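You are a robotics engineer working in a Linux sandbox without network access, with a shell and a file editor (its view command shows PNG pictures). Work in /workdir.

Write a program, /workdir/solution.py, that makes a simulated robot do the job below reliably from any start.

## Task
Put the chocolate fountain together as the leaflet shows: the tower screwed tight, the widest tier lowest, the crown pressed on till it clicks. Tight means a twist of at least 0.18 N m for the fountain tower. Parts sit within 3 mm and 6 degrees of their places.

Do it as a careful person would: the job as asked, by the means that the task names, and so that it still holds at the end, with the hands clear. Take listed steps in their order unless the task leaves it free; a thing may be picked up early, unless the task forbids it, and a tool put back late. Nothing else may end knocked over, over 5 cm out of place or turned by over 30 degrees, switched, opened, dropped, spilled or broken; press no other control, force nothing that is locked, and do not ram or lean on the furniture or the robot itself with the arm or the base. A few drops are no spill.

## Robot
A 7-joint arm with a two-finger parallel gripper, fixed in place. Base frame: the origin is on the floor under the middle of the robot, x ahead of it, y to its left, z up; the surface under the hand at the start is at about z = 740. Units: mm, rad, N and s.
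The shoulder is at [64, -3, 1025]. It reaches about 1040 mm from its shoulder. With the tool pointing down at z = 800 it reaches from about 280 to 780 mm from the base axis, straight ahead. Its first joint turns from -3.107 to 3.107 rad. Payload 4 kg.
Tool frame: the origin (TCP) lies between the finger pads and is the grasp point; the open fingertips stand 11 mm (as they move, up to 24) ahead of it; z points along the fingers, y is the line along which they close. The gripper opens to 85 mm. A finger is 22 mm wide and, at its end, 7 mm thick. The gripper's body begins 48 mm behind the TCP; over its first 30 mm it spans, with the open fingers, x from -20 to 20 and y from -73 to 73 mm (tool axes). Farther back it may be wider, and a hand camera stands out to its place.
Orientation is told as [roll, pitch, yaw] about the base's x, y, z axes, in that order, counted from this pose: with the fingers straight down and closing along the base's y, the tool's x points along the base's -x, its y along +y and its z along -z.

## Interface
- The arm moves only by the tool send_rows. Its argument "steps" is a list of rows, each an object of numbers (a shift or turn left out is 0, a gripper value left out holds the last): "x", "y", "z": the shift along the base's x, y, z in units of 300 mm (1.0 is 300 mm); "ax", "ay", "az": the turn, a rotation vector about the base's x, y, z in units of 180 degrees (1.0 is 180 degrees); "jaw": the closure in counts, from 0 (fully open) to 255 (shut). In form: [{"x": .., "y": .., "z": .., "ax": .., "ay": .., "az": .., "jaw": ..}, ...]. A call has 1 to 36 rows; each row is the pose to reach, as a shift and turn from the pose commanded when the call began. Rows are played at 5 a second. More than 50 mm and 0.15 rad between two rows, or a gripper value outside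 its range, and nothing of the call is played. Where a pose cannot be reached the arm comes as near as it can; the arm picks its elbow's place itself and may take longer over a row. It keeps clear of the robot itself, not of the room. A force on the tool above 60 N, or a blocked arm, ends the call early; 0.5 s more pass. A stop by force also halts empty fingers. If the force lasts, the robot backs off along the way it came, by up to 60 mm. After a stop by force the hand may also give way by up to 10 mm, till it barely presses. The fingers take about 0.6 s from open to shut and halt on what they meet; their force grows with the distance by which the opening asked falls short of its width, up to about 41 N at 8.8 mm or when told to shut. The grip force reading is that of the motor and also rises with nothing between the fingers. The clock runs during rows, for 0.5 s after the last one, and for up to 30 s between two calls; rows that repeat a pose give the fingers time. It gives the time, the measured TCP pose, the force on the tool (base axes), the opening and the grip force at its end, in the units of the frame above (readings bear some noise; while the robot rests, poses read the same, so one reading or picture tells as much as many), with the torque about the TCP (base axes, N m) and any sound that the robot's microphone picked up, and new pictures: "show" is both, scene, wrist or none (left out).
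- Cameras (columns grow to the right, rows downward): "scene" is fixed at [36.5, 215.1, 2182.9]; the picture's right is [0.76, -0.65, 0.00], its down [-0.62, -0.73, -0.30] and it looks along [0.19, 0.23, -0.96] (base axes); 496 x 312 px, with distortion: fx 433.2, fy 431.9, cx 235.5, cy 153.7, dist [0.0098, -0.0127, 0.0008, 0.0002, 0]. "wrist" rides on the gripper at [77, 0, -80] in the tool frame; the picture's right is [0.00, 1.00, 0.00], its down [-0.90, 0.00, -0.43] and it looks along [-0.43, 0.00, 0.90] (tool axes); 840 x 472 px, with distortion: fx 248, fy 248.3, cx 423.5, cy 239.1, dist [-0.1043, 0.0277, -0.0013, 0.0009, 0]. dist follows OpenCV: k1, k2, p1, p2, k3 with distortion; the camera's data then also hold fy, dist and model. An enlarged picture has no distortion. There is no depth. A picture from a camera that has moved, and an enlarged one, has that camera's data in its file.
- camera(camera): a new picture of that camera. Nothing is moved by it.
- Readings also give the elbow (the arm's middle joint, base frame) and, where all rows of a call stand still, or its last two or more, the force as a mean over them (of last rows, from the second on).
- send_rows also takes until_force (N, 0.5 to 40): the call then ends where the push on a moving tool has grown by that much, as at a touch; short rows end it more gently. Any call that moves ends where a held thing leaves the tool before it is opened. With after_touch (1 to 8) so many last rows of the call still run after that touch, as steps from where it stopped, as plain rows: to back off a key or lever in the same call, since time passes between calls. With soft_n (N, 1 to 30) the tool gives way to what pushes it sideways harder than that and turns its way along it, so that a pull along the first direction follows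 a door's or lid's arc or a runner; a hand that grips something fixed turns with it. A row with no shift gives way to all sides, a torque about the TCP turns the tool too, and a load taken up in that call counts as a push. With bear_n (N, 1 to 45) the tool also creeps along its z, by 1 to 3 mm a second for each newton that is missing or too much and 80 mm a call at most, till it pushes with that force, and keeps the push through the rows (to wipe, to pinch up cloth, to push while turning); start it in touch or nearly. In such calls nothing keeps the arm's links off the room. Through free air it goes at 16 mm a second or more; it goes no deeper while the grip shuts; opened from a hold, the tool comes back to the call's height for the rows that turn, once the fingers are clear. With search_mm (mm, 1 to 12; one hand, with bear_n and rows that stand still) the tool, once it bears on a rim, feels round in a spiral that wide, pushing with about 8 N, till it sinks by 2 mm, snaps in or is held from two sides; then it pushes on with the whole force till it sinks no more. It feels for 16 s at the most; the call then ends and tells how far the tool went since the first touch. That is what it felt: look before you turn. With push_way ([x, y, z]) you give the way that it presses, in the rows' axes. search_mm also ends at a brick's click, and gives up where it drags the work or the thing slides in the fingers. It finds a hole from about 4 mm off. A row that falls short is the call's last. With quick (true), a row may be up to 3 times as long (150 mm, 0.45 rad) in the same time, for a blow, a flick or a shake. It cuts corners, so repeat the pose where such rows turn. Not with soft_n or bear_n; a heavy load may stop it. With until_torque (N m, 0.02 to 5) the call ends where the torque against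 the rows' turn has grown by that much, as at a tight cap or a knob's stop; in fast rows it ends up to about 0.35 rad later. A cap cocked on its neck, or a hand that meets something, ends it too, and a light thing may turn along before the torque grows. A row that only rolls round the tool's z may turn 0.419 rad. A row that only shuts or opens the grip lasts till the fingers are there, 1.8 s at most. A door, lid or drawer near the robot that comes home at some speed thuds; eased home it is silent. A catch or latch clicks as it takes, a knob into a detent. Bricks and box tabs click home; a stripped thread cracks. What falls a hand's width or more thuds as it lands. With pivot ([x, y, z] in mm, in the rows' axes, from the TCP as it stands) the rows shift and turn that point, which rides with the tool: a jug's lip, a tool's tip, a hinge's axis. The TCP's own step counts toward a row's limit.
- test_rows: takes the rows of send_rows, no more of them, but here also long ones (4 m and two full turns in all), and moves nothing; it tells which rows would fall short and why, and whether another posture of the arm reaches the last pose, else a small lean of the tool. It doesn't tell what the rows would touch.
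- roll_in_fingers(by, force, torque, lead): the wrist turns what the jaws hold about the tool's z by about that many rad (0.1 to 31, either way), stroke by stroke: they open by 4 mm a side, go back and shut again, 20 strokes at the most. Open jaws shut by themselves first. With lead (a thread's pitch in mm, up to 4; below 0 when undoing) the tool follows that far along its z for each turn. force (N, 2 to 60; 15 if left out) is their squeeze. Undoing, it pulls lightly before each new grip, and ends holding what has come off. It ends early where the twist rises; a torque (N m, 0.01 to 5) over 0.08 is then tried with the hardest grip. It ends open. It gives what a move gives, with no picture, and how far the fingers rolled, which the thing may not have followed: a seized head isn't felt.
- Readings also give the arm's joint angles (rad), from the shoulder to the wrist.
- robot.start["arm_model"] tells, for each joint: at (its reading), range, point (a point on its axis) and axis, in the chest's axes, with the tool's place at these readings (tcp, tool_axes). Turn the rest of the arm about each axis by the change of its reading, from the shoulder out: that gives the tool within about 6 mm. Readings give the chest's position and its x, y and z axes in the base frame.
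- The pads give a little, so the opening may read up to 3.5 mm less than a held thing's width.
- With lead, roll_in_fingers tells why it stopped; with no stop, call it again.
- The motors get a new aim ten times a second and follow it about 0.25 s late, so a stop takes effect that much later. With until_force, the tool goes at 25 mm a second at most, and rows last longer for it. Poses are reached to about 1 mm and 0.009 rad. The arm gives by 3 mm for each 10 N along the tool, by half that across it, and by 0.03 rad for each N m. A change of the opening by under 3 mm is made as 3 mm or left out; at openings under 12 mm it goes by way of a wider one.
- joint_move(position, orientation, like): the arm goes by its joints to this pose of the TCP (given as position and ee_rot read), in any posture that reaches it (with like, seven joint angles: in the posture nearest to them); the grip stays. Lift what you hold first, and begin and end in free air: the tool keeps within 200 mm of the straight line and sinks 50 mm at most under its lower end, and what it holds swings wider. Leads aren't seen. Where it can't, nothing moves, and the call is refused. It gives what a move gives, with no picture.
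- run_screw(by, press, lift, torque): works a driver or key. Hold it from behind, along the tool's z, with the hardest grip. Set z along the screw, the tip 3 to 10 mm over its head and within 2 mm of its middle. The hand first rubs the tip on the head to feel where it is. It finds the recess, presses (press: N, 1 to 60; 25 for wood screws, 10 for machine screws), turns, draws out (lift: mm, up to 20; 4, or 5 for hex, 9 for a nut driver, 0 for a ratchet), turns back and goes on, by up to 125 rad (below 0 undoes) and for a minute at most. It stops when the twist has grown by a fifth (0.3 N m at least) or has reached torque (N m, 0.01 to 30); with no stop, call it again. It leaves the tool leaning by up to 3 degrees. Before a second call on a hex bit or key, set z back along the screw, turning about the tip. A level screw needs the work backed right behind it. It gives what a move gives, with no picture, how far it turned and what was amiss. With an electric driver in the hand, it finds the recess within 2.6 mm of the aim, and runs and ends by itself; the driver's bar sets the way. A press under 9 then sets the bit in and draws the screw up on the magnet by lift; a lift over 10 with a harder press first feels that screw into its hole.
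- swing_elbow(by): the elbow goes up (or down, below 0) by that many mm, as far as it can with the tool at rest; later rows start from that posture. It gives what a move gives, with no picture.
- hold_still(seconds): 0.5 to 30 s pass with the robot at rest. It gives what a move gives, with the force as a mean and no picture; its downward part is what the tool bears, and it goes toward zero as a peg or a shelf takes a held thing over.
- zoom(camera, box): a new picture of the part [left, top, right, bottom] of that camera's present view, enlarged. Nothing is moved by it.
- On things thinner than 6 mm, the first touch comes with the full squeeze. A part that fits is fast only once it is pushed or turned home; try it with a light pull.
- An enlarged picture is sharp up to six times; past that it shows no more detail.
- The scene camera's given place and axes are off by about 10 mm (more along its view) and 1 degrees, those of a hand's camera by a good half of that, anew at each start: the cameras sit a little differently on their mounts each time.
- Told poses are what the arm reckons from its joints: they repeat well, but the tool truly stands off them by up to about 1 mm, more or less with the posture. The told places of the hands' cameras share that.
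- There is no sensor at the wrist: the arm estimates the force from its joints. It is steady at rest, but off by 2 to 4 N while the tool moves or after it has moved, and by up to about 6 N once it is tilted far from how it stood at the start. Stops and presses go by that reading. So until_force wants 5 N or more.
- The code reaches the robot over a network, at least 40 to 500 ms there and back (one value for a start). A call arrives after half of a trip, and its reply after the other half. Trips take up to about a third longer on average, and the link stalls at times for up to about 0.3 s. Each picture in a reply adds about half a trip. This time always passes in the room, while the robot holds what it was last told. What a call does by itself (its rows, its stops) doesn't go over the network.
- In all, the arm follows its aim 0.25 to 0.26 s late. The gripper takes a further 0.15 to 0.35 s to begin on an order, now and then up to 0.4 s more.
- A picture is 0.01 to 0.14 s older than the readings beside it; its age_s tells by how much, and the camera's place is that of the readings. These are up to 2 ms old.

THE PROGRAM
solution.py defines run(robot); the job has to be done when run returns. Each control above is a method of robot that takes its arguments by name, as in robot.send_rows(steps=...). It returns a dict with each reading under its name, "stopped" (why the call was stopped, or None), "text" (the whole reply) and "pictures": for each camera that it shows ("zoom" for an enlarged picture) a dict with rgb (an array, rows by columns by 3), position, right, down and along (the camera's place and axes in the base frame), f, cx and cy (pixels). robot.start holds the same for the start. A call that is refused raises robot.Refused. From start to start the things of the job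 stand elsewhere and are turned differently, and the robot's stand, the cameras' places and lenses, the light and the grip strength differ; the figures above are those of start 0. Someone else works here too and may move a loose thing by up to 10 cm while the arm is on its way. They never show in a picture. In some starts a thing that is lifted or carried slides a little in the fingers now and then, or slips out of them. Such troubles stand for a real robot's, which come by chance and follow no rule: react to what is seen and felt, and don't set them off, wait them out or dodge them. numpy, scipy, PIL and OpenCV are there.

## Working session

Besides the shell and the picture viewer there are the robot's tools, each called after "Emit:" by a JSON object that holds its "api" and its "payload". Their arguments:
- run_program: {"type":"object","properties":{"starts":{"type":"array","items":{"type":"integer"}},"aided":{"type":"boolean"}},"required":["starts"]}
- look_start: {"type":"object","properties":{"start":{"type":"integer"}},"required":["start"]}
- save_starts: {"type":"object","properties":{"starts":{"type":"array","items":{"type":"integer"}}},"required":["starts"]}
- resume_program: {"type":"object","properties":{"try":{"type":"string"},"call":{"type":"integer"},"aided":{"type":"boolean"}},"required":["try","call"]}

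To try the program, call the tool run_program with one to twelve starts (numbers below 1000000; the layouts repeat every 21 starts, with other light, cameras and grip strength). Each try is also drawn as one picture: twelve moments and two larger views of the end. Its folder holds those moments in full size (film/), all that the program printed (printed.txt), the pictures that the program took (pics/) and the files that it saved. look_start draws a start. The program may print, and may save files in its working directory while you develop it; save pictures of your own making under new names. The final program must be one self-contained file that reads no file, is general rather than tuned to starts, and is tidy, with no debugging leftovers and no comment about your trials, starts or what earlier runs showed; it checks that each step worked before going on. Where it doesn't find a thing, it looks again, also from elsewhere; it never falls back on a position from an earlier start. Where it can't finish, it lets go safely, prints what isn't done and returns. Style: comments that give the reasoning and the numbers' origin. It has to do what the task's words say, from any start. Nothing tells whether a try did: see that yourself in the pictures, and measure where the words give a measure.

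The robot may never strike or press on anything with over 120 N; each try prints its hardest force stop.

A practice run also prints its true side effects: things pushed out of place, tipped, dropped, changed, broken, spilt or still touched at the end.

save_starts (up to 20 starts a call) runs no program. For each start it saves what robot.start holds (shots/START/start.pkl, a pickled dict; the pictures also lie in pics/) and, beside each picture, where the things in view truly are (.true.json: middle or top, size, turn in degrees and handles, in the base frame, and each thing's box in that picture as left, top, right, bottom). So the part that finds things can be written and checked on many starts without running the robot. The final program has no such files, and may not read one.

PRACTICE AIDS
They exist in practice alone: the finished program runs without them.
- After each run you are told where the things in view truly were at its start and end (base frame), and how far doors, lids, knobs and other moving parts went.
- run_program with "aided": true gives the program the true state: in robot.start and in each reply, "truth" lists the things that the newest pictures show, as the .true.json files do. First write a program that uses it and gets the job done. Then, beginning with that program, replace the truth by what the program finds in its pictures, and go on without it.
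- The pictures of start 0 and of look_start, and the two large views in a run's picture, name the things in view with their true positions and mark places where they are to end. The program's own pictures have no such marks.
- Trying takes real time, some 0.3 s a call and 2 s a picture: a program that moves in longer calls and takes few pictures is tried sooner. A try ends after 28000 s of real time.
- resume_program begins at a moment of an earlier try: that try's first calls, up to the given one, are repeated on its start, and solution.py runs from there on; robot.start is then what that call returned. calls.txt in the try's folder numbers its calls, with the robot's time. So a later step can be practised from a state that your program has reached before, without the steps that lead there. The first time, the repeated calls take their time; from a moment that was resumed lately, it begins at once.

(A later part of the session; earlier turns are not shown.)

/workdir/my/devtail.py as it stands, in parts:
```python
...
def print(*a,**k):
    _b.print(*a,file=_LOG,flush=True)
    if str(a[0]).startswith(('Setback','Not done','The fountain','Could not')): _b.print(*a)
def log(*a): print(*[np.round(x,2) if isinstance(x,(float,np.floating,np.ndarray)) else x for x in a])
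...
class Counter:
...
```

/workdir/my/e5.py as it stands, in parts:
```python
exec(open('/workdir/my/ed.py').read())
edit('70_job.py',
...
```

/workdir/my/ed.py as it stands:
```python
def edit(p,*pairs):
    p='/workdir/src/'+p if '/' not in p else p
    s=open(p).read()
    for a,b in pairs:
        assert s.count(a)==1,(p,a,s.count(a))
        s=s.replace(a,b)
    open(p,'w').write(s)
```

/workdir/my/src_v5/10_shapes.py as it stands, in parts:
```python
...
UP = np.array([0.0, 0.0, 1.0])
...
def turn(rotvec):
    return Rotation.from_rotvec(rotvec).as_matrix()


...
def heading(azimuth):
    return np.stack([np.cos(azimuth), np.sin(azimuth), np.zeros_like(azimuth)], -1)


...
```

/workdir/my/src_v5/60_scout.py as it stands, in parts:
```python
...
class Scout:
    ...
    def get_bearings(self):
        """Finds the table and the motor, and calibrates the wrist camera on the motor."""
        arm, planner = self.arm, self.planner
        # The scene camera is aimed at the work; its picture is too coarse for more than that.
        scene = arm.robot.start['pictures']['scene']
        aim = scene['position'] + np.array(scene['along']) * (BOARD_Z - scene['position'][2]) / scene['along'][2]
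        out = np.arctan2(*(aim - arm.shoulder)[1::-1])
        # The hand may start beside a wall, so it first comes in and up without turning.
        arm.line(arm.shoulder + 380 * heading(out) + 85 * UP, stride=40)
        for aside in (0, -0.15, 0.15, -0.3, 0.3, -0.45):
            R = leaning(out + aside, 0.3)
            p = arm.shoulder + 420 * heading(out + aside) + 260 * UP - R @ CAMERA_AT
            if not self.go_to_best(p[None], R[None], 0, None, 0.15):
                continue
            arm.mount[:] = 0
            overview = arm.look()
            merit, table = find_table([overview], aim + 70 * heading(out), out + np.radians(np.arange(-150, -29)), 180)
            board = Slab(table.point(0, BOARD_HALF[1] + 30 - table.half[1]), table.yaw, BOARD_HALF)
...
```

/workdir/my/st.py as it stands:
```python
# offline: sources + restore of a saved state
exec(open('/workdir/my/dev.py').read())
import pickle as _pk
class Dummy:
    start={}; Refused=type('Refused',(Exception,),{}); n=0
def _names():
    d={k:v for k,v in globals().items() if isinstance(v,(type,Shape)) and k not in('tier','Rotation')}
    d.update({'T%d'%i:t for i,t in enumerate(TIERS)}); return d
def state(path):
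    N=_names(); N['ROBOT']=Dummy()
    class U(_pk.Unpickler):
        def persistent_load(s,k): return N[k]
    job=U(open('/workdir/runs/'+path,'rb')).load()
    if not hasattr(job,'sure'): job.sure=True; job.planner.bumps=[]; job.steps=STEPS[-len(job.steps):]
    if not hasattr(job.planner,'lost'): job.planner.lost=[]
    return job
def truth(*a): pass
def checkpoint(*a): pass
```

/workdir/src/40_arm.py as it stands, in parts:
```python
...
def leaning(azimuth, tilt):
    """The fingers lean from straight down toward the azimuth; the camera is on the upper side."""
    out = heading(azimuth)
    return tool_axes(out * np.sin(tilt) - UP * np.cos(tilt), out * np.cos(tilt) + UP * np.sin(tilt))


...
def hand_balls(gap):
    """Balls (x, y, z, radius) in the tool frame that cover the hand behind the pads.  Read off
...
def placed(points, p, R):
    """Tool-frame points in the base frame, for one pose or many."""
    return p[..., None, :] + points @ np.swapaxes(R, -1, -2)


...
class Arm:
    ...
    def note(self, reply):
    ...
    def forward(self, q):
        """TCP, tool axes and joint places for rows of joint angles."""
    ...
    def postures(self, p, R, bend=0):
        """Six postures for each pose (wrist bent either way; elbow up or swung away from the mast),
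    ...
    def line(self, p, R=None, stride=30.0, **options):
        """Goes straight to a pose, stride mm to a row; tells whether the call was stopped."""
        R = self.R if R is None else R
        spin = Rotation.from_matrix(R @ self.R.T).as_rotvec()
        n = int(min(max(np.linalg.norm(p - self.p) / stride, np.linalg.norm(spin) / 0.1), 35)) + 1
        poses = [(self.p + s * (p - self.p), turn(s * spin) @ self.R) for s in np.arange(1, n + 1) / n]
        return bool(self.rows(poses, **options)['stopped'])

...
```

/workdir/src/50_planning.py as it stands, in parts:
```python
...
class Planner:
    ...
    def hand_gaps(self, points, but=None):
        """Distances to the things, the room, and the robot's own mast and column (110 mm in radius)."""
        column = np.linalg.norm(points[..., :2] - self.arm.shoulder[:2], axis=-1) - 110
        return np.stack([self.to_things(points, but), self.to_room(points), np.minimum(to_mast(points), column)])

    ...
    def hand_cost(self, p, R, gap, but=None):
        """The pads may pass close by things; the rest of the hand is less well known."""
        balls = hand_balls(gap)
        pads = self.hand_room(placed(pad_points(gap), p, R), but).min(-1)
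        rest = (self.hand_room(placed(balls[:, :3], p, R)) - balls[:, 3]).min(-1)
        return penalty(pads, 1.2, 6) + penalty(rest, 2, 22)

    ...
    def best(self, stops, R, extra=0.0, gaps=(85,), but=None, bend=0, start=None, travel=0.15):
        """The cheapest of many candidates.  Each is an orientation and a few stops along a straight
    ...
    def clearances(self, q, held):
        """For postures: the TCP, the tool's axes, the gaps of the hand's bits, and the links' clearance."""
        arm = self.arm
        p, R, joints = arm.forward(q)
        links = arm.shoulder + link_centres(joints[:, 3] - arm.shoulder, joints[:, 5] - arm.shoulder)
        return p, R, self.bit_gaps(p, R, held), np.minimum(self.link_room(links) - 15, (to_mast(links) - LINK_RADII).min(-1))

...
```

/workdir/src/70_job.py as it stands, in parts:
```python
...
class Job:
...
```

```bash
cd /workdir && for d in runs/031_* runs/035_*; do echo -n "$d: "; awk '/^grip sealing/{f=1} f&&/^grip tower/{exit} f&&/^grip sealing|^  gap|^  down|part off|on stack/{printf "%s | ",$0}' $d/log.txt | sed 's/stopped in row [0-9]*: the force on//; s/grip sealing ring True//; s/  */ /g' | cut -c1-260; echo; done | grep -v '^$'
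cat > /tmp/a2.py <<'EOF'
exec(open('/workdir/my/st.py').read())
for s in ('035_start34/state_002.pkl','035_start45/state_002.pkl','035_start33/state_000.pkl'):
    job=state(s); pl=job.planner; arm=job.arm
    print(s,arm.p,arm.q)
    for p in ([266.21,307.21,1185.62],[302.41,279.54,1185.62]):
        p=np.array(p); R=leaning(np.arctan2(*(p-arm.shoulder)[1::-1]),0.3)
        plan=pl.best([p[None]],R[None],0,[85]); print(plan.cost,plan.q)
        print(arm.postures(p[None],R[None])[1].T)
        print('hand',pl.hand_cost(p[None],R[None],85), (pl.hand_gaps(placed(hand_balls(85)[:,:3],p,R))-hand_balls(85)[:,3]).min(-1))
EOF
python3 /tmp/a2.py
```

```text
runs/031_start1:  0.7 tilt 15.0 [-2.71 0. 20.18] open 66 | gap 47.9 26.7 [-0.5, -0.1, -0.6] | down stopped in row 12: the force o [0.15 0.1 3.46] | part off [0.3 0.1 3.05] tilt 0.18 | on stack [0.08 0.3 0.31] 0.4 0.95 0.98 0.75 | 
runs/031_start10:  0.7 tilt 15.0 [-2.71 0. 20.18] open 66 | gap 46.7 39.3 [0.3, -0.1, 0.9] | down [-0.03 0.27 5.48] | part off [-0.35 0.43 6.36] tilt 6.09 | on stack [0.09 0.58 0.85] 0.35 0.98 0.99 0.7 | 
runs/031_start13:  0.94 tilt 0.0 [ 0. 0. 18.06] open 66 | gap 46.8 30.5 [1.3, -5.0, 2.3] | down [-0.31 0.39 3.88] | part off [-0.34 0.19 3.14] tilt 0.29 | on stack [0.21 0. 0.35] 0.31 0.98 0.98 0.78 | 
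runs/031_start14:  0.7 tilt 15.0 [-2.71 0. 20.18] open 66 | gap 46.8 22.1 [1.4, 1.2, 1.0] | down [ 0.04 -0.24 4.1 ] | part off [ 0.58 -0.29 4.73] tilt 3.29 | on stack [ 0.11 -0.27 0.5 ] 0.11 0.96 1.0 0.67 | 
runs/031_start15:  0.83 tilt 15.0 [-2.71 0. 20.18] open 66 | gap 47.6 27.3 [1.2, -0.2, -1.4] | down [-0.1 -0.33 4.95] | part off [0.03 0.5 4.49] tilt 0.29 | on stack [-0.03 0.42 0.4 ] 0.2 0.97 1.0 0.76 | 
runs/031_start16:  0.75 tilt 15.0 [-2.71 0. 20.18] open 66 | gap 48.1 26.0 [-1.0, 0.0, 0.7] | down [-0.03 -0.03 6.66] | part off [-0.09 0.23 6.02] tilt 0.41 | on stack [ 0.12 -0.22 0.35] 0.57 0.95 0.96 0.74 | 
runs/031_start2:  0.74 tilt 15.0 [-2.71 0. 20.18] open 66 | gap 48.0 41.9 [-0.5, 1.4, 1.0] | down [ 0.39 -0. 11.41] | part off [ 0.24 -0.7 11.56] tilt 15.63 | on stack [ 0.05 0.18 11.72] 3.0 0.85 0.83 0.9 | on stack [-0.13 0.15 11.3 ] 4.1 0.82 0.76 0.88 | on stack [ 1.18 -1.62
runs/031_start3:  0.71 tilt 15.0 [-2.71 0. 20.18] open 66 | gap 46.7 37.6 [-0.5, -0.2, 1.4] | down [ 0.44 -0.61 4.89] | part off [-0.2 -0.03 5.4 ] tilt 5.66 | on stack [-0.12 0.56 -0.25] 0.27 0.98 1.0 0.7 | 
runs/031_start4:  0.74 tilt 15.0 [-2.71 0. 20.18] open 66 | gap 47.5 31.8 [-2.5, 1.2, -0.4] | down [-0.05 -0.09 6.85] | part off [ 0.28 -0.13 6.63] tilt 0.22 | on stack [0.15 0.31 0.45] 0.24 0.97 0.98 0.75 | 
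runs/031_start5:  0.74 tilt 0.0 [ 0. 0. 18.06] open 66 | gap 48.1 23.3 [-0.2, 2.6, 0.7] | down [0.04 0.17 6.54] | part off [-0.07 0.17 5.93] tilt 0.29 | on stack [-0.08 0.38 0.12] 0.44 0.97 0.99 0.78 | 
runs/031_start6:  0.79 tilt 15.0 [-2.71 0. 20.18] open 66 | gap 46.9 25.0 [-0.3, -0.5, 0.0] | down [0.02 0.39 7.55] | part off [0.15 0.25 6.95] tilt 0.16 | on stack [0.32 0.42 0.66] 0.68 0.97 0.96 0.76 | 
runs/031_start8:  0.74 tilt 15.0 [-2.71 0. 20.18] open 66 | gap 47.9 25.4 [-1.4, 1.9, 0.9] | down [0.37 0.17 5.74] | part off [0.34 0.29 6.64] tilt 7.12 | on stack [-0.12 0.45 0.42] 0.39 0.97 1.0 0.7 | 
runs/035_start33:  0.72 tilt 15.0 [-2.71 0. 20.18] open 66 | gap 46.8 7.7 [-0.9, -1.6, -0.7] | down [0.14 0.14 7.11] | part off [0.16 0.38 6.58] tilt 0.27 | on stack [-0.43 0.37 0.09] 0.54 0.98 1.0 0.77 | 
runs/035_start34: 
runs/035_start35:  0.72 tilt 15.0 [-2.71 0. 20.18] open 66 | gap 47.2 14.6 [-1.6, -1.0, 2.1] | down [ 0.13 -0.31 4.71] | part off [ 0.74 -0.19 1.99] tilt 0.45 | on stack [ 0.16 -0.1 0.44] 0.17 0.97 0.99 0.77 | 
runs/035_start36:  0.71 tilt 15.0 [-2.71 0. 20.18] open 66 | gap 47.5 16.8 [0.3, 0.0, 1.5] | down [0.23 0.39 4.95] | part off [-0.04 0.43 4.6 ] tilt 0.26 | on stack [0.25 0.59 0.37] 1.02 0.97 0.98 0.74 | 
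runs/035_start37:  0.75 tilt 15.0 [-2.71 0. 20.18] open 66 | gap 47.5 8.5 [0.1, -0.4, -0.5] | down stopped in row 12: the force o [ 0.64 -0.37 2.88] | part off [0.89 0.1 2.23] tilt 2.24 | on stack [0.48 0.21 0.27] 0.12 0.97 1.0 0.7 | 
runs/035_start38:  0.75 tilt 15.0 [-2.71 0. 20.18] open 66 | gap 48.1 13.0 [0.2, 0.9, 0.2] | down [-0.37 -0.07 4.66] | part off [ 0.06 -0.05 5.56] tilt 5.47 | on stack [0.24 0.3 0.29] 0.2 0.97 1.0 0.69 | 
runs/035_start39:  0.73 tilt 15.0 [-2.71 0. 20.18] open 66 | gap 46.4 8.2 [1.5, -0.4, 1.1] | down [0.19 0.08 4.74] | part off [0.24 0.27 4.55] tilt 0.48 | on stack [-0.13 0.13 0.39] 1.49 0.94 0.95 0.76 | 
runs/035_start40:  1.09 tilt -30.0 [ 6.01 0. 20.47] open 66 | gap 48.0 12.4 [-1.6, 1.1, 1.9] | down [-0.04 0.17 6.29] | part off [0.4 0.37 5.75] tilt 0.12 | on stack [ 0.29 -0.02 0.87] 0.12 0.96 0.98 0.71 | 
runs/035_start42:  0.73 tilt 15.0 [-2.71 0. 20.18] open 66 | gap 46.3 4.5 [-0.2, -1.4, 2.3] | down stopped in row 12: the force o [ 0.09 -0.08 3.02] | part off [-0.22 0.28 3.76] tilt 4.72 | on stack [-0.33 0.34 0.45] 0.17 0.99 1.0 0.7 | 
runs/035_start43:  0.73 tilt 15.0 [-2.71 0. 20.18] open 66 | gap 47.6 12.5 [0.6, -0.6, 2.8] | down [-0.06 0.4 3.78] | part off [-0.15 0.62 3.98] tilt 0.93 | on stack [-0.76 -0.04 0.41] 0.62 0.98 0.99 0.72 | 
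runs/035_start44:  0.7 tilt 15.0 [-2.71 0. 20.18] open 66 | gap 47.6 15.8 [0.4, -0.3, 1.8] | down [ 0.94 -0.29 11.32] | part off [ 0.65 -0.38 12.86] tilt 14.23 | on stack [ 0.78 0.07 11.9 ] 2.12 0.9 0.94 0.89 | on stack [ 0.78 -0.12 12.27] 4.15 0.83 0.81 0.89 | on stack [ 0.38 
runs/035_start45: 
035_start34/state_002.pkl [ 276.6  295.6 1106.3] [-1.41 -0.92 -1.01  1.51 -0.87  2.05 -2.99]
1.409698808355465 [ 0.98 -0.08  0.    1.53 -0.    1.39  0.  ]
[[0.09  inf 1.01  inf  inf  inf]]
hand [0.] [251.46    inf  83.94]
1.3303597167951637 [ 0.86 -0.08  0.    1.53  0.    1.39 -0.  ]
[[0.03  inf 0.5   inf  inf  inf]]
hand [0.] [251.46    inf 102.47]
035_start45/state_002.pkl [ 308.7  286.9 1109.9] [-1.46 -0.82 -1.16  1.46 -0.8   1.95 -3.05]
1.4151318127310288 [ 0.98 -0.08  0.    1.53 -0.    1.39  0.  ]
[[0.09  inf 1.01  inf  inf  inf]]
hand [0.] [251.46    inf  83.94]
1.335601425496499 [ 0.86 -0.08  0.    1.53  0.    1.39 -0.  ]
[[0.03  inf 0.5   inf  inf  inf]]
hand [0.] [251.46    inf 102.47]
035_start33/state_000.pkl [ 447.7 -105.9 1037.7] [ 0.22  0.26  0.64  1.63 -0.16  1.31 -2.7 ]
0.8139062763618171 [ 0.98 -0.08  0.    1.53  0.    1.39 -0.  ]
[[0.1   inf 1.02  inf  inf  inf]]
hand [0.] [251.46    inf  83.9 ]
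0.7275699068690482 [ 0.86 -0.08  0.    1.53  0.    1.39 -0.  ]
[[0.03  inf 0.5   inf  inf  inf]]
hand [0.] [251.46    inf 102.53]
```

```bash
cd /workdir && cat > /tmp/a3.py <<'EOF'
exec(open('/workdir/my/st.py').read())
import glob
for d in sorted(glob.glob('/workdir/runs/03[125]_start*'),key=lambda s:int(s.split('start')[1])):
    job=state(d.split('/')[-1]+'/state_000.pkl'); arm=job.arm
    print(d.split('/')[-1],arm.p,arm.q,'elbow',arm.reply['elbow'],arm.reply['ee_rot'])
print(arm.limits)
job=state('035_start34/state_002.pkl'); print(job.arm.reply['elbow'], job.arm.reply['text'][:1500])
EOF
python3 /tmp/a3.py; ls shots | tr '\n' ' '
```

```text
031_start1 [   6.7  434.8 1088.8] [ 1.58  0.31 -0.15  1.36  0.04  1.48  1.41] elbow [64.1, 126.9, 1426.1] [0.0, 0.0, 0.0]
031_start2 [ 375.6    8.3 1136. ] [ 1.96 -0.57  1.17  1.59  0.53  1.77  2.4 ] elbow [153.0, -204.2, 1381.0] [0.0, 0.002, 0.0]
031_start3 [ 175.9  332.4 1112.6] [ 1.23  0.09  0.01  1.55 -0.    1.5   1.91] elbow [77.9, 34.0, 1444.0] [0.002, 0.0, -0.002]
031_start4 [ 531.2  135.1 1080.1] [-0.12  0.52 -0.72  1.18  0.34  1.56  2.61] elbow [264.1, -30.9, 1391.9] [0.0, -0.002, 0.0]
031_start5 [ 439.4  135.1 1104.2] [-0.43  0.43 -1.21  1.4   0.4   1.58  2.4 ] elbow [211.1, -80.2, 1409.0] [0.0, 0.0, 0.0]
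031_start6 [ 373.1   51.4 1029.9] [ 2.12 -0.66  1.27  1.89  0.63  1.49  2.16] elbow [201.1, -210.9, 1360.1] [0.0, -0.002, 0.0]
031_start8 [ 340.4  256.2 1038.2] [ 0.63  0.19 -0.13  1.67  0.03  1.28  2.38] elbow [127.9, 42.9, 1437.9] [0.0, -0.002, 0.0]
031_start10 [ 193.2  323.  1116.7] [ 1.17  0.08 -0.01  1.54  0.    1.51  1.97] elbow [79.2, 30.0, 1444.1] [0.002, 0.0, 0.0]
031_start13 [ 337.2  313.5 1038.6] [0.85 0.27 0.   1.56 0.   1.31 2.3 ] elbow [140.1, 82.0, 1429.9] [0.001, -0.002, 0.0]
031_start14 [ 289.2  240.3 1120.5] [ 0.79  0.04 -0.02  1.57  0.    1.52  2.33] elbow [77.0, 9.2, 1445.0] [0.0, 0.0, 0.0]
031_start15 [ 375.6   21.5 1130.4] [ 1.88 -0.43  1.27  1.61  0.41  1.66  2.54] elbow [121.0, -160.0, 1408.9] [0.0, 0.002, 0.002]
031_start16 [ 107.4  360.4 1104.1] [ 1.41  0.12 -0.03  1.54  0.    1.48  1.7 ] elbow [72.8, 48.9, 1441.9] [0.0, 0.0, 0.0]
032_start21 [ 161.3  339.9 1090.6] [ 1.27  0.1  -0.01  1.61  0.    1.43  1.86] elbow [77.9, 40.1, 1443.0] [0.0, 0.0, 0.002]
032_start22 [ 276.5  347.3 1094.7] [ 0.96  0.23 -0.07  1.44  0.02  1.47  2.12] elbow [120.0, 76.1, 1433.9] [0.0, 0.0, 0.0]
032_start23 [ 211.5  409.2 1054.5] [ 1.18  0.31 -0.04  1.46  0.01  1.37  1.92] elbow [113.9, 116.1, 1426.1] [0.002, 0.0, 0.002]
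032_start24 [ 149.   434.9 1055.9] [ 1.31  0.33 -0.09  1.43  0.03  1.39  1.75] elbow [100.9, 129.8, 1422.8] [0.0, 0.0, 0.0]
032_start25 [ 409.8 -208.3 1095.4] [-0.06  0.24  0.63  1.46 -0.14  1.49 -2.45] elbow [165.0, -12.9, 1432.1] [0.0, 0.0, 0.0]
032_start26 [ 448.4  102.8 1058. ] [-0.51  0.43 -1.14  1.53  0.39  1.43  2.49] elbow [204.2, -91.0, 1410.0] [0.002, 0.002, 0.0]
032_start27 [ 441.   182.7 1057.2] [-0.09  0.37 -0.78  1.48  0.26  1.4   2.44] elbow [206.9, -21.0, 1417.8] [-0.004, 0.0, 0.0]
032_start28 [ 176.2  332.4 1114. ] [1.23 0.09 0.   1.54 0.   1.51 1.91] elbow [77.9, 33.9, 1444.0] [0.0, 0.0, 0.0]
032_start29 [ 172.3  334.1 1133.9] [ 1.24  0.09 -0.01  1.48  0.    1.57  1.9 ] elbow [77.9, 35.1, 1444.0] [-0.002, 0.0, 0.002]
032_start30 [ 273.3  257.7 1127.6] [ 0.83  0.05 -0.05  1.54  0.    1.55  2.26] elbow [77.9, 11.9, 1444.9] [0.0, 0.0, -0.002]
032_start31 [ 487.8  238.4 1086.1] [ 0.26  0.47 -0.44  1.16  0.19  1.55  2.48] elbow [243.1, 41.1, 1400.9] [-0.002, 0.002, 0.0]
032_start32 [ 459.8   14.  1066. ] [-0.81  0.73 -1.65  1.52  0.73  1.66  2.36] elbow [240.0, -209.0, 1341.9] [0.0, -0.002, 0.0]
035_start33 [ 447.7 -105.9 1037.7] [ 0.22  0.26  0.64  1.63 -0.16  1.31 -2.7 ] elbow [171.0, 18.1, 1429.9] [0.0, 0.0, 0.002]
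035_start34 [ 369.5  -68.8 1041.4] [-2.2  -0.49 -1.39  1.81 -0.49  1.45 -2.24] elbow [171.0, 172.0, 1392.9] [0.0, 0.0, 0.0]
035_start35 [ 448.2  307.  1065.4] [ 0.61  0.45 -0.1   1.21  0.04  1.48  2.44] elbow [212.9, 100.2, 1404.1] [0.0, 0.0, 0.0]
035_start36 [ 458.7   34.4 1107.6] [-0.76  0.59 -1.52  1.4   0.59  1.68  2.46] elbow [218.9, -164.9, 1378.1] [0.0, 0.0, 0.0]
035_start37 [ 324.8  325.4 1059.1] [ 0.89  0.27  0.01  1.5  -0.    1.37  2.26] elbow [134.0, 82.9, 1431.0] [0.0, 0.0, 0.0]
035_start38 [ 227.7  418.2 1042.1] [ 1.18  0.35 -0.01  1.44  0.01  1.35  1.95] elbow [120.1, 130.9, 1420.0] [0.0, 0.0, 0.002]
035_start39 [ 466.   250.1 1043.2] [ 0.31  0.44 -0.38  1.33  0.16  1.4   2.46] elbow [231.1, 49.1, 1406.0] [0.0, 0.0, 0.0]
035_start40 [ 139.3  349.3 1101.1] [ 1.34  0.11 -0.01  1.57  0.    1.47  1.8 ] elbow [76.0, 43.1, 1443.0] [0.0, -0.002, 0.001]
035_start42 [ 447.4  135.2 1115. ] [-0.31  0.36 -0.95  1.35  0.29  1.58  2.53] elbow [193.0, -50.9, 1421.0] [0.002, -0.001, 0.002]
035_start43 [ 195.7  415.7 1062.9] [ 1.24  0.31 -0.02  1.43  0.01  1.4   1.88] elbow [107.1, 119.0, 1426.1] [0.0, 0.0, 0.0]
035_start44 [ 239.6  392.8 1094.1] [ 1.28  0.28  0.2   1.37 -0.06  1.49  2.06] elbow [99.0, 111.9, 1429.0] [0.002, 0.0, 0.002]
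035_start45 [ 361.5 -102.9 1094.3] [-2.23 -0.32 -1.46  1.66 -0.32  1.52 -2.35] elbow [136.9, 116.2, 1422.2] [0.0, 0.0, 0.004]
[[-3.05  3.05]
 [-2.2   2.2 ]
 [-3.05  3.05]
 [ 0.03  2.53]
 [-3.05  3.05]
 [-2.04  2.04]
 [-3.05  3.05]]
[-1.9, 334.1, 1274.1] clock: 3.0
position: [276.6, 295.6, 1106.3]
ee_rot: [-0.002, 0.0, 0.0]
wrist_force: [0.5, 1.2, -0.5]
torque: [-0.17, -0.08, 0.04]
finger_gap: 85.1
grip_force: 0.0
joint angles: [-1.412, -0.923, -1.009, 1.506, -0.866, 2.053, -2.991]
elbow: [-1.9, 334.1, 1274.1]
out of reach, approached as far as the arm can: row 11 (row 11: the arm would meet the robot's body; short by 21.0 mm and 0.0 rad)
joints allow a turn about the tool's z of: [0.0, 0.0]
chest position: [0.0, -0.1, 1024.8]
chest axes: [[1.0, 0.0, 0.0], [0.0, 1.0, 0.0], [0.0, 0.0, 1.0]]
0 1 10 11 12 13 14 15 16 17 18 19 2 3 4 5 6 7 8 9 
```

View /workdir/runs/035_start34/film.png

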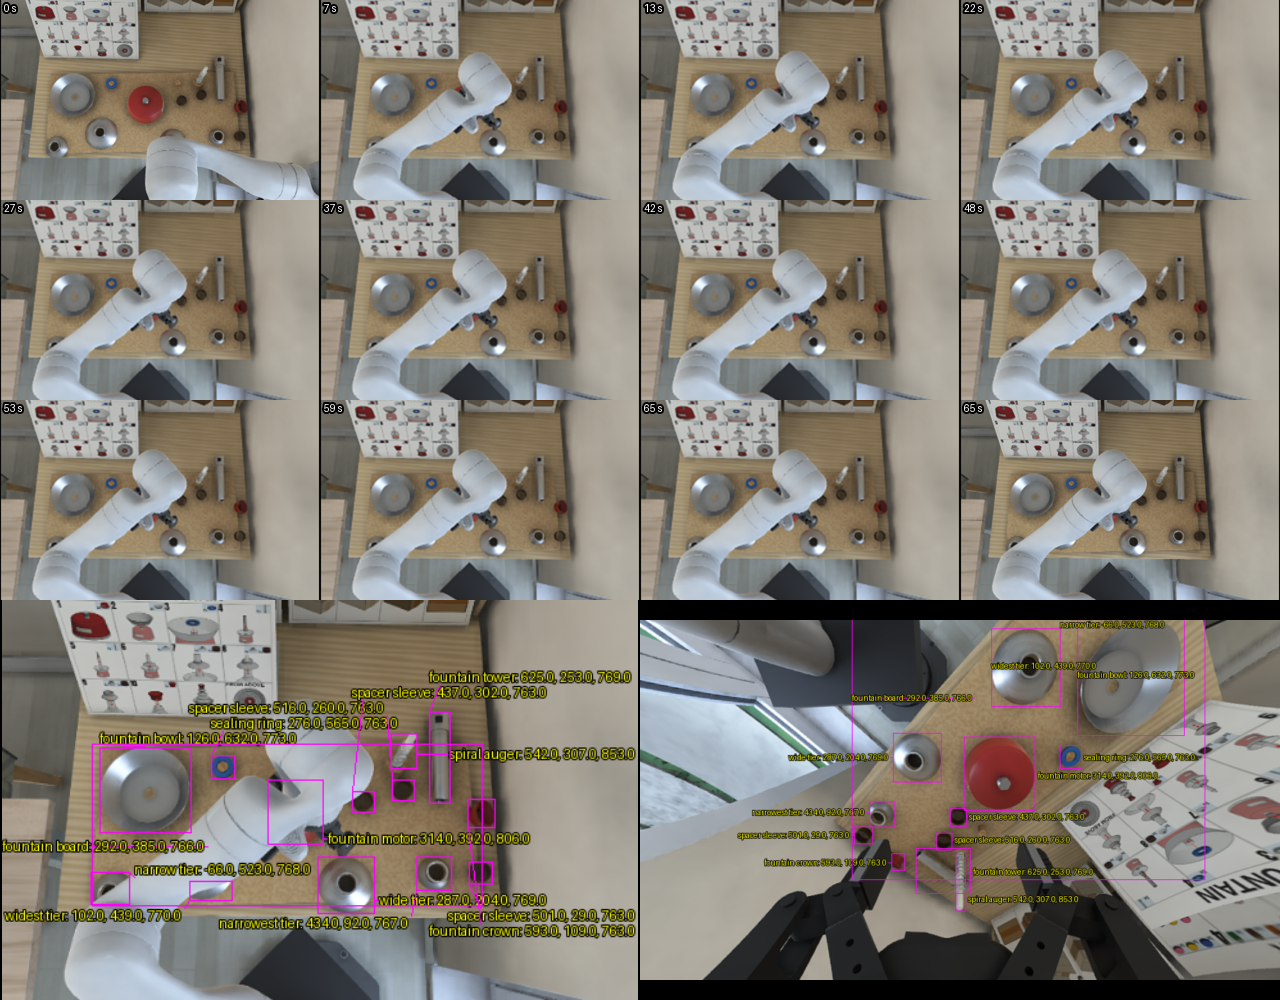

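```bash
cd /workdir && cat > /tmp/e4.py <<'EOF'
exec(open('/workdir/my/ed.py').read())
edit('/workdir/src/60_scout.py',
("""        # The hand may start beside a wall, so it first comes in and up without turning.
        arm.line(arm.shoulder + 380 * heading(out) + 85 * UP, stride=40)
""","""        # The hand may start beside a wall, so it first comes straight in and up.  On the way it turns
        # off the last joint's stop, near which the arm keeps its elbow swung aside.
        spin = out - np.arctan2(*(arm.p - arm.shoulder)[1::-1]) + np.clip(arm.q[6], -1.4, 1.4) - arm.q[6]
        arm.line(arm.shoulder + 380 * heading(out) + 85 * UP, turn(spin * UP) @ arm.R, stride=40)
        log('in', arm.p, arm.q, arm.reply['elbow'], arm.reply['text'].count('out of reach'))  # DEV
        arm.note(arm.robot.swing_elbow(by=200))
        log('up', arm.p, arm.q, arm.reply['elbow'])  # DEV
"""))
EOF
python3 /tmp/e4.py; cat > my/x6.py <<'EOF'
def run(robot):
    job=Job(Counter(robot)); arm=job.arm; _b.print('start',arm.p,arm.q)
    class Stop(Exception): pass
    def look(*a): raise Stop()
    arm.look=look
    sw=arm.swing
    def swing(q,pose=None):
        P=arm.forward(np.linspace(arm.q,q,20))[0]-arm.shoulder
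        _b.print(' swing r %.0f..%.0f az %.2f..%.2f z %.0f'%(np.hypot(*P.T[:2]).min(),np.hypot(*P.T[:2]).max(),np.arctan2(P[:,1],P[:,0]).min(),np.arctan2(P[:,1],P[:,0]).max(),P[:,2].min()+1025)); sw(q,pose)
    arm.swing=swing
    try: job.scout.get_bearings()
    except Stop: pass
    except Trouble as t: _b.print(t)
    _b.print(open('log.txt').read(),arm.q)
EOF
python3 my/build.py my/x6.py
```

```text
1959 lines
```

Emit:
{"api": "run_program", "payload": {"starts": [34,45,25,6,32], "aided": true}}

```text
start 34: the program ran to its end; ended at 21 s after 7 calls; force stops 0; side effects: none; picture: runs/036_start34/film.png
truly, at the start (base frame, mm): fountain motor middle [314.0, 392.0, 806.0], turned 46.0 degrees; fountain bowl middle [126.0, 632.0, 773.0], turned -43.0 degrees; sealing ring middle [276.0, 565.0, 763.0], turned -43.0 degrees; spiral auger middle [542.0, 307.0, 853.0], turned -43.0 degrees; widest tier middle [102.0, 439.0, 770.0], turned -43.0 degrees; spacer sleeve middle [516.0, 260.0, 763.0], turned 136.0 degrees; wide tier middle [287.0, 204.0, 769.0], turned -126.0 degrees; spacer sleeve middle [501.0, 29.0, 763.0], turned -149.0 degrees; narrow tier middle [-66.0, 523.0, 768.0], turned 52.0 degrees; spacer sleeve middle [437.0, 302.0, 763.0], turned -26.0 degrees; narrowest tier middle [434.0, 92.0, 767.0], turned -43.0 degrees; fountain tower middle [625.0, 253.0, 769.0], turned 132.0 degrees; fountain crown middle [593.0, 109.0, 763.0], turned -92.0 degrees
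truly, at the end (base frame, mm): fountain motor middle [314.0, 392.0, 806.0], turned 46.0 degrees; fountain bowl middle [126.0, 632.0, 773.0], turned -43.0 degrees; sealing ring middle [276.0, 565.0, 763.0], turned -43.0 degrees; spiral auger middle [542.0, 307.0, 853.0], turned -43.0 degrees; widest tier middle [102.0, 439.0, 770.0], turned -43.0 degrees; spacer sleeve middle [516.0, 260.0, 763.0], turned 136.0 degrees; wide tier middle [287.0, 204.0, 769.0], turned -126.0 degrees; spacer sleeve middle [501.0, 29.0, 763.0], turned -149.0 degrees; narrow tier middle [-66.0, 523.0, 768.0], turned 52.0 degrees; spacer sleeve middle [437.0, 302.0, 763.0], turned -26.0 degrees; narrowest tier middle [434.0, 92.0, 767.0], turned -43.0 degrees; fountain tower middle [625.0, 253.0, 769.0], turned 132.0 degrees; fountain crown middle [593.0, 109.0, 763.0], turned -92.0 degrees; fountain board middle [292.0, 385.0, 766.0], turned -43.0 degrees
start [ 369.5  -68.8 1041.4] [-2.2  -0.49 -1.39  1.81 -0.49  1.45 -2.24]
 swing r 331..380 az 0.68..0.98 z 1110
 swing r 334..370 az 0.68..0.98 z 1112
in [ 271.4  315.4 1109.1] [-1.68 -0.21 -2.46  1.46 -0.12  1.52 -1.88] [52.9, 91.0, 1436.0] 0
up [ 271.2  315.5 1109.8] [-1.68 -0.2  -2.46  1.46 -0.13  1.52 -1.88] [52.9, 89.9, 1435.9]
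 [ 0.88 -0.08 -0.08  1.53 -0.01  1.39  0.01]

start 45: the program ran to its end; ended at 7 s after 2 calls; force stops 0; side effects: none; picture: runs/036_start45/film.png
truly, at the start (base frame, mm): fountain motor middle [283.0, 304.0, 806.0], turned 136.0 degrees; fountain bowl middle [199.0, 646.0, 773.0], turned -45.0 degrees; sealing ring middle [347.0, 575.0, 763.0], turned -45.0 degrees; spiral auger middle [605.0, 310.0, 853.0], turned -45.0 degrees; widest tier middle [169.0, 453.0, 770.0], turned -45.0 degrees; spacer sleeve middle [698.0, 150.0, 758.0], turned 98.0 degrees; wide tier middle [460.0, 250.0, 769.0], turned -126.0 degrees; spacer sleeve middle [405.0, 407.0, 763.0], turned 2.0 degrees; narrow tier middle [50.0, 547.0, 768.0], turned -45.0 degrees; spacer sleeve middle [758.0, 241.0, 758.0], turned 34.0 degrees; narrowest tier middle [535.0, 120.0, 767.0], turned 141.0 degrees; fountain tower middle [332.0, 442.0, 772.0], turned -157.0 degrees; fountain crown middle [629.0, 192.0, 766.0], turned 129.0 degrees
truly, at the end (base frame, mm): fountain motor middle [283.0, 304.0, 806.0], turned 136.0 degrees; fountain bowl middle [199.0, 646.0, 773.0], turned -45.0 degrees; sealing ring middle [347.0, 575.0, 763.0], turned -45.0 degrees; spiral auger middle [605.0, 310.0, 853.0], turned -45.0 degrees; widest tier middle [169.0, 453.0, 770.0], turned -45.0 degrees; spacer sleeve middle [698.0, 150.0, 758.0], turned 98.0 degrees; wide tier middle [460.0, 250.0, 769.0], turned -126.0 degrees; spacer sleeve middle [405.0, 407.0, 763.0], turned 2.0 degrees; narrow tier middle [50.0, 547.0, 768.0], turned -45.0 degrees; spacer sleeve middle [758.0, 241.0, 758.0], turned 34.0 degrees; narrowest tier middle [535.0, 120.0, 767.0], turned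 141.0 degrees; fountain tower middle [332.0, 442.0, 772.0], turned -157.0 degrees; fountain crown middle [629.0, 192.0, 766.0], turned 129.0 degrees; fountain board middle [358.0, 395.0, 766.0], turned -45.0 degrees
start [ 361.5 -102.9 1094.3] [-2.23 -0.32 -1.46  1.66 -0.32  1.52 -2.35]
the motor is not to be seen
in [ 309.1  286.9 1109.9] [-1.38 -0.6  -1.44  1.45 -0.6   1.74 -1.16] [2.9, 235.1, 1369.0] 0
up [ 308.6  287.1 1109.9] [-1.37 -0.56 -1.49  1.45 -0.56  1.71 -1.21] [4.1, 220.8, 1378.0]
no way to see [ 302.41  279.54 1185.62]
no way to see [ 341.48  240.17 1185.62]
no way to see [ 257.9   312.62 1185.62]
no way to see [ 374.22  195.41 1185.62]
no way to see [ 208.94  338.68 1185.62]
no way to see [ 399.91  146.26 1185.62]
 [-1.37 -0.56 -1.49  1.45 -0.56  1.71 -1.21]

start 25: the program ran to its end; ended at 12 s after 4 calls; force stops 0; side effects: none; picture: runs/036_start25/film.png
truly, at the start (base frame, mm): fountain motor middle [420.0, 306.0, 806.0], turned -44.0 degrees; fountain bowl middle [270.0, 568.0, 773.0], turned -44.0 degrees; sealing ring middle [420.0, 500.0, 763.0], turned -44.0 degrees; spiral auger middle [683.0, 240.0, 853.0], turned -44.0 degrees; widest tier middle [189.0, 391.0, 770.0], turned -129.0 degrees; spacer sleeve middle [772.0, 222.0, 763.0], turned 86.0 degrees; wide tier middle [468.0, 102.0, 769.0], turned 31.0 degrees; spacer sleeve middle [346.0, 199.0, 763.0], turned 62.0 degrees; narrow tier middle [53.0, 474.0, 765.0], turned 41.0 degrees; spacer sleeve middle [678.0, 10.0, 763.0], turned 150.0 degrees; narrowest tier middle [574.0, 26.0, 767.0], turned -44.0 degrees; fountain tower middle [575.0, 214.0, 772.0], turned 82.0 degrees; fountain crown middle [735.0, 101.0, 766.0], turned -178.0 degrees
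truly, at the end (base frame, mm): fountain motor middle [420.0, 306.0, 806.0], turned -44.0 degrees; fountain bowl middle [270.0, 568.0, 773.0], turned -44.0 degrees; sealing ring middle [420.0, 500.0, 763.0], turned -44.0 degrees; spiral auger middle [683.0, 240.0, 853.0], turned -44.0 degrees; widest tier middle [189.0, 391.0, 770.0], turned -129.0 degrees; spacer sleeve middle [772.0, 222.0, 763.0], turned 86.0 degrees; wide tier middle [468.0, 102.0, 769.0], turned 31.0 degrees; spacer sleeve middle [346.0, 199.0, 763.0], turned 62.0 degrees; narrow tier middle [53.0, 474.0, 765.0], turned 41.0 degrees; spacer sleeve middle [678.0, 10.0, 763.0], turned 150.0 degrees; narrowest tier middle [574.0, 26.0, 767.0], turned -44.0 degrees; fountain tower middle [575.0, 214.0, 772.0], turned 82.0 degrees; fountain crown middle [735.0, 101.0, 766.0], turned -178.0 degrees
start [ 409.8 -208.3 1095.4] [-0.06  0.24  0.63  1.46 -0.14  1.49 -2.45]
 swing r 370..380 az 0.68..0.68 z 1110
in [ 356.4  237.9 1109.6] [ 0.61  0.16 -0.07  1.48  0.01  1.51 -1.57] [118.9, 35.0, 1439.9] 0
up [ 356.4  237.4 1109.6] [ 0.61  0.16 -0.07  1.48  0.01  1.5  -1.57] [118.1, 34.0, 1440.2]
 [ 0.68 -0.08  0.01  1.53 -0.    1.39  0.  ]

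start 6: the program ran to its end; ended at 11 s after 5 calls; force stops 0; side effects: none; picture: runs/036_start6/film.png
truly, at the start (base frame, mm): fountain motor middle [282.0, 509.0, 806.0], turned -46.0 degrees; fountain bowl middle [140.0, 776.0, 773.0], turned -46.0 degrees; sealing ring middle [288.0, 704.0, 763.0], turned -46.0 degrees; spiral auger middle [543.0, 435.0, 853.0], turned -46.0 degrees; widest tier middle [108.0, 584.0, 770.0], turned -46.0 degrees; spacer sleeve middle [591.0, 483.0, 758.0], turned -8.0 degrees; wide tier middle [347.0, 328.0, 769.0], turned -46.0 degrees; spacer sleeve middle [516.0, 164.0, 759.0], turned -62.0 degrees; narrow tier middle [-19.0, 720.0, 768.0], turned -133.0 degrees; spacer sleeve middle [611.0, 314.0, 763.0], turned -145.0 degrees; narrowest tier middle [401.0, 185.0, 767.0], turned -133.0 degrees; fountain tower middle [511.0, 540.0, 769.0], turned 20.0 degrees; fountain crown middle [636.0, 413.0, 766.0], turned -75.0 degrees
truly, at the end (base frame, mm): fountain motor middle [282.0, 509.0, 806.0], turned -46.0 degrees; fountain bowl middle [140.0, 776.0, 773.0], turned -46.0 degrees; sealing ring middle [288.0, 704.0, 763.0], turned -46.0 degrees; spiral auger middle [543.0, 435.0, 853.0], turned -46.0 degrees; widest tier middle [108.0, 584.0, 770.0], turned -46.0 degrees; spacer sleeve middle [591.0, 483.0, 758.0], turned -8.0 degrees; wide tier middle [347.0, 328.0, 769.0], turned -46.0 degrees; spacer sleeve middle [516.0, 164.0, 759.0], turned -62.0 degrees; narrow tier middle [-19.0, 720.0, 768.0], turned -133.0 degrees; spacer sleeve middle [611.0, 314.0, 763.0], turned -145.0 degrees; narrowest tier middle [401.0, 185.0, 767.0], turned -133.0 degrees; fountain tower middle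 [511.0, 540.0, 769.0], turned 20.0 degrees; fountain crown middle [636.0, 413.0, 766.0], turned -75.0 degrees
start [ 373.1   51.4 1029.9] [ 2.12 -0.66  1.27  1.89  0.63  1.49  2.16]
 swing r 346..370 az 1.00..1.08 z 1105
in [ 250.9  313.7 1104.8] [ 3.06 -0.39  1.63  1.56  0.39  1.55  1.84] [215.0, 0.1, 1416.1] 1
up [ 251.   313.5 1104.9] [ 3.06 -0.39  1.62  1.57  0.39  1.55  1.84] [213.8, -1.1, 1417.0]
 [ 1.05 -0.08 -0.02  1.53 -0.    1.39  0.01]

start 32: the program ran to its end; ended at 13 s after 5 calls; force stops 0; side effects: none; picture: runs/036_start32/film.png
truly, at the start (base frame, mm): fountain motor middle [346.0, 365.0, 806.0], turned -45.0 degrees; fountain bowl middle [201.0, 630.0, 773.0], turned -45.0 degrees; sealing ring middle [349.0, 560.0, 763.0], turned -45.0 degrees; spiral auger middle [608.0, 295.0, 853.0], turned -45.0 degrees; widest tier middle [143.0, 419.0, 770.0], turned 48.0 degrees; spacer sleeve middle [652.0, 154.0, 763.0], turned 123.0 degrees; wide tier middle [414.0, 185.0, 769.0], turned -45.0 degrees; spacer sleeve middle [232.0, 291.0, 763.0], turned 152.0 degrees; narrow tier middle [-7.0, 563.0, 768.0], turned -73.0 degrees; spacer sleeve middle [543.0, 23.0, 763.0], turned -103.0 degrees; narrowest tier middle [495.0, 83.0, 767.0], turned -45.0 degrees; fountain tower middle [422.0, 501.0, 772.0], turned 116.0 degrees; fountain crown middle [754.0, 239.0, 763.0], turned 31.0 degrees
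truly, at the end (base frame, mm): fountain motor middle [346.0, 365.0, 806.0], turned -45.0 degrees; fountain bowl middle [201.0, 630.0, 773.0], turned -45.0 degrees; sealing ring middle [349.0, 560.0, 763.0], turned -45.0 degrees; spiral auger middle [608.0, 295.0, 853.0], turned -45.0 degrees; widest tier middle [143.0, 419.0, 770.0], turned 48.0 degrees; spacer sleeve middle [652.0, 154.0, 763.0], turned 123.0 degrees; wide tier middle [414.0, 185.0, 769.0], turned -45.0 degrees; spacer sleeve middle [232.0, 291.0, 763.0], turned 152.0 degrees; narrow tier middle [-7.0, 563.0, 768.0], turned -73.0 degrees; spacer sleeve middle [543.0, 23.0, 763.0], turned -103.0 degrees; narrowest tier middle [495.0, 83.0, 767.0], turned -45.0 degrees; fountain tower middle [422.0, 501.0, 772.0], turned 116.0 degrees; fountain crown middle [754.0, 239.0, 763.0], turned 31.0 degrees
start [ 459.8   14.  1066. ] [-0.81  0.73 -1.65  1.52  0.73  1.66  2.36]
 swing r 370..380 az 0.74..0.76 z 1109
in [ 338.1  258.2 1110.3] [-0.16  0.46 -1.42  1.45  0.46  1.61  1.67] [238.1, -39.0, 1403.9] 0
up [ 339.2  258.2 1109.5] [ 0.27  0.2  -0.6   1.47  0.11  1.51  2.03] [139.1, 14.8, 1438.2]
 [ 0.65 -0.08 -0.08  1.53 -0.01  1.39  0.02]
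```

```bash
cd /workdir && cat > /tmp/a4.py <<'EOF'
exec(open('/workdir/my/st.py').read())
import glob
B={}
for d in sorted(glob.glob('/workdir/runs/03[125]_start*'),key=lambda s:int(s.split('start')[1])):
    r=d.split('/')[-1]; job=state(r+'/state_000.pkl'); arm=job.arm; pl=job.planner
    last=state(r+'/'+sorted(glob.glob(d+'/state_*'))[-1].split('/')[-1]).planner
    n=int(r.split('start')[1])
    if last.bench is not None: B[n%21]=last.bench
    pl.bench=B.get(n%21)
    if pl.bench is None: continue
    out=np.arctan2(*(pl.bench.board.middle-arm.shoulder)[1::-1])
    q=arm.q; first=np.clip(q[0],out-2.8,out+2.8)
    e=np.array([first,0,first-out,1.45,0,1.69,q[6]])
    p,R,hand,links=pl.clearances(np.linspace(q,e,40),None)
    print(r,'q1 %.1f'%q[0],'things %.0f>%.0f wall %.0f>%.0f mast %.0f>%.0f links %.0f>%.0f'%(*[x for k in range(3) for x in (hand[k,0].min(),hand[k].min())],links[0],links.min()),p[-1])
EOF
python3 /tmp/a4.py
```

```text
031_start1 q1 1.6 things 123>123 wall 259>259 mast 106>63 links -20>-21 [ 181.27  293.12 1173.81]
031_start2 q1 2.0 things 171>171 wall 19>19 mast 108>83 links 16>16 [ 205.33  286.89 1173.94]
031_start3 q1 1.2 things 147>147 wall 304>304 mast 103>103 links 25>25 [ 248.79  253.43 1173.73]
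031_start4 q1 -0.1 things 115>115 wall 201>201 mast 286>105 links 216>56 [ 287.73  201.35 1173.82]
031_start5 q1 -0.4 things 139>139 wall 66>66 mast 200>55 links 65>12 [ 171.12  279.97 1174.02]
031_start6 q1 2.1 things 65>65 wall 5>5 mast 110>75 links -71>-71 [ 186.71  296.47 1173.94]
031_start8 q1 0.6 things 73>73 wall 221>221 mast 184>80 links 68>28 [ 200.87  273.12 1173.92]
031_start10 q1 1.2 things 152>152 wall 323>317 mast 110>59 links 29>16 [ 170.25  291.97 1173.98]
031_start13 q1 0.8 things 74>74 wall 315>315 mast 224>94 links 60>35 [ 218.68  266.89 1174.13]
031_start14 q1 0.8 things 156>156 wall 196>196 mast 138>37 links 58>2 [ 142.29  295.63 1174.13]
031_start15 q1 1.9 things 166>166 wall 80>80 mast 108>94 links 91>37 [ 230.49  272.87 1173.96]
031_start16 q1 1.4 things 139>139 wall 385>308 mast 77>67 links 1>1 [ 181.49  291.12 1174.11]
032_start21 q1 1.3 things 125>125 wall 357>314 mast 106>63 links 22>17 [ 174.38  291.95 1173.77]
032_start22 q1 1.0 things 130>130 wall 281>281 mast 197>65 links 46>20 [ 179.83  286.   1173.9 ]
032_start23 q1 1.2 things 90>90 wall 375>333 mast 196>84 links 28>27 [ 203.88  278.75 1173.71]
032_start24 q1 1.3 things 91>91 wall 213>213 mast 174>119 links 16>15 [ 248.65  254.79 1173.95]
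032_start25 q1 -0.1 things 131>131 wall 44>44 mast 208>107 links 108>57 [ 288.51  200.96 1173.92]
032_start26 q1 -0.5 things 93>93 wall 34>34 mast 197>54 links 43>12 [ 169.94  280.49 1173.81]
032_start27 q1 -0.1 things 92>92 wall 49>49 mast 224>59 links 54>16 [ 175.92  278.55 1173.79]
032_start28 q1 1.2 things 149>149 wall 391>363 mast 103>63 links 25>18 [ 174.78  291.11 1173.92]
032_start29 q1 1.2 things 168>168 wall 395>333 mast 93>85 links 19>19 [ 204.45  279.46 1173.82]
032_start30 q1 0.8 things 162>162 wall 316>316 mast 143>126 links 54>54 [ 356.57  114.12 1173.75]
032_start31 q1 0.3 things 121>121 wall 55>55 mast 291>49 links 62>12 [ 162.44  285.18 1174.1 ]
032_start32 q1 -0.8 things 101>101 wall 66>66 mast 192>100 links 52>37 [ 235.29  244.98 1173.96]
035_start33 q1 0.2 things 73>73 wall -11>-11 mast 197>106 links 47>46 [ 244.18  243.15 1173.86]
035_start34 q1 -2.2 things 76>71 wall 21>21 mast 112>78 links 81>10 [ 198.4   276.91 1173.99]
035_start35 q1 0.6 things 100>100 wall 130>130 mast 298>34 links 125>1 [ 140.41  294.11 1173.89]
035_start36 q1 -0.8 things 143>143 wall 30>30 mast 192>86 links 37>27 [ 211.41  260.39 1173.83]
035_start37 q1 0.9 things 95>95 wall 232>232 mast 227>64 links 55>20 [ 178.95  285.46 1174.14]
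035_start38 q1 1.2 things 77>77 wall 366>312 mast 218>64 links 32>19 [ 176.69  289.81 1173.87]
035_start39 q1 0.3 things 78>78 wall 78>78 mast 278>57 links 83>17 [ 172.82  282.12 1173.9 ]
035_start40 q1 1.3 things 136>136 wall 365>350 mast 91>74 links 14>14 [ 189.31  287.32 1174.02]
035_start42 q1 -0.3 things 150>150 wall 9>9 mast 208>47 links 20>8 [ 159.79  284.24 1173.81]
035_start43 q1 1.2 things 98>98 wall 386>307 mast 186>67 links 22>19 [ 180.7   289.39 1173.94]
035_start44 q1 1.3 things 129>129 wall 386>332 mast 190>85 links 18>18 [ 204.37  279.73 1173.9 ]
035_start45 q1 -2.2 things 130>125 wall 51>51 mast 117>100 links 48>20 [ 226.03  261.16 1173.95]
```

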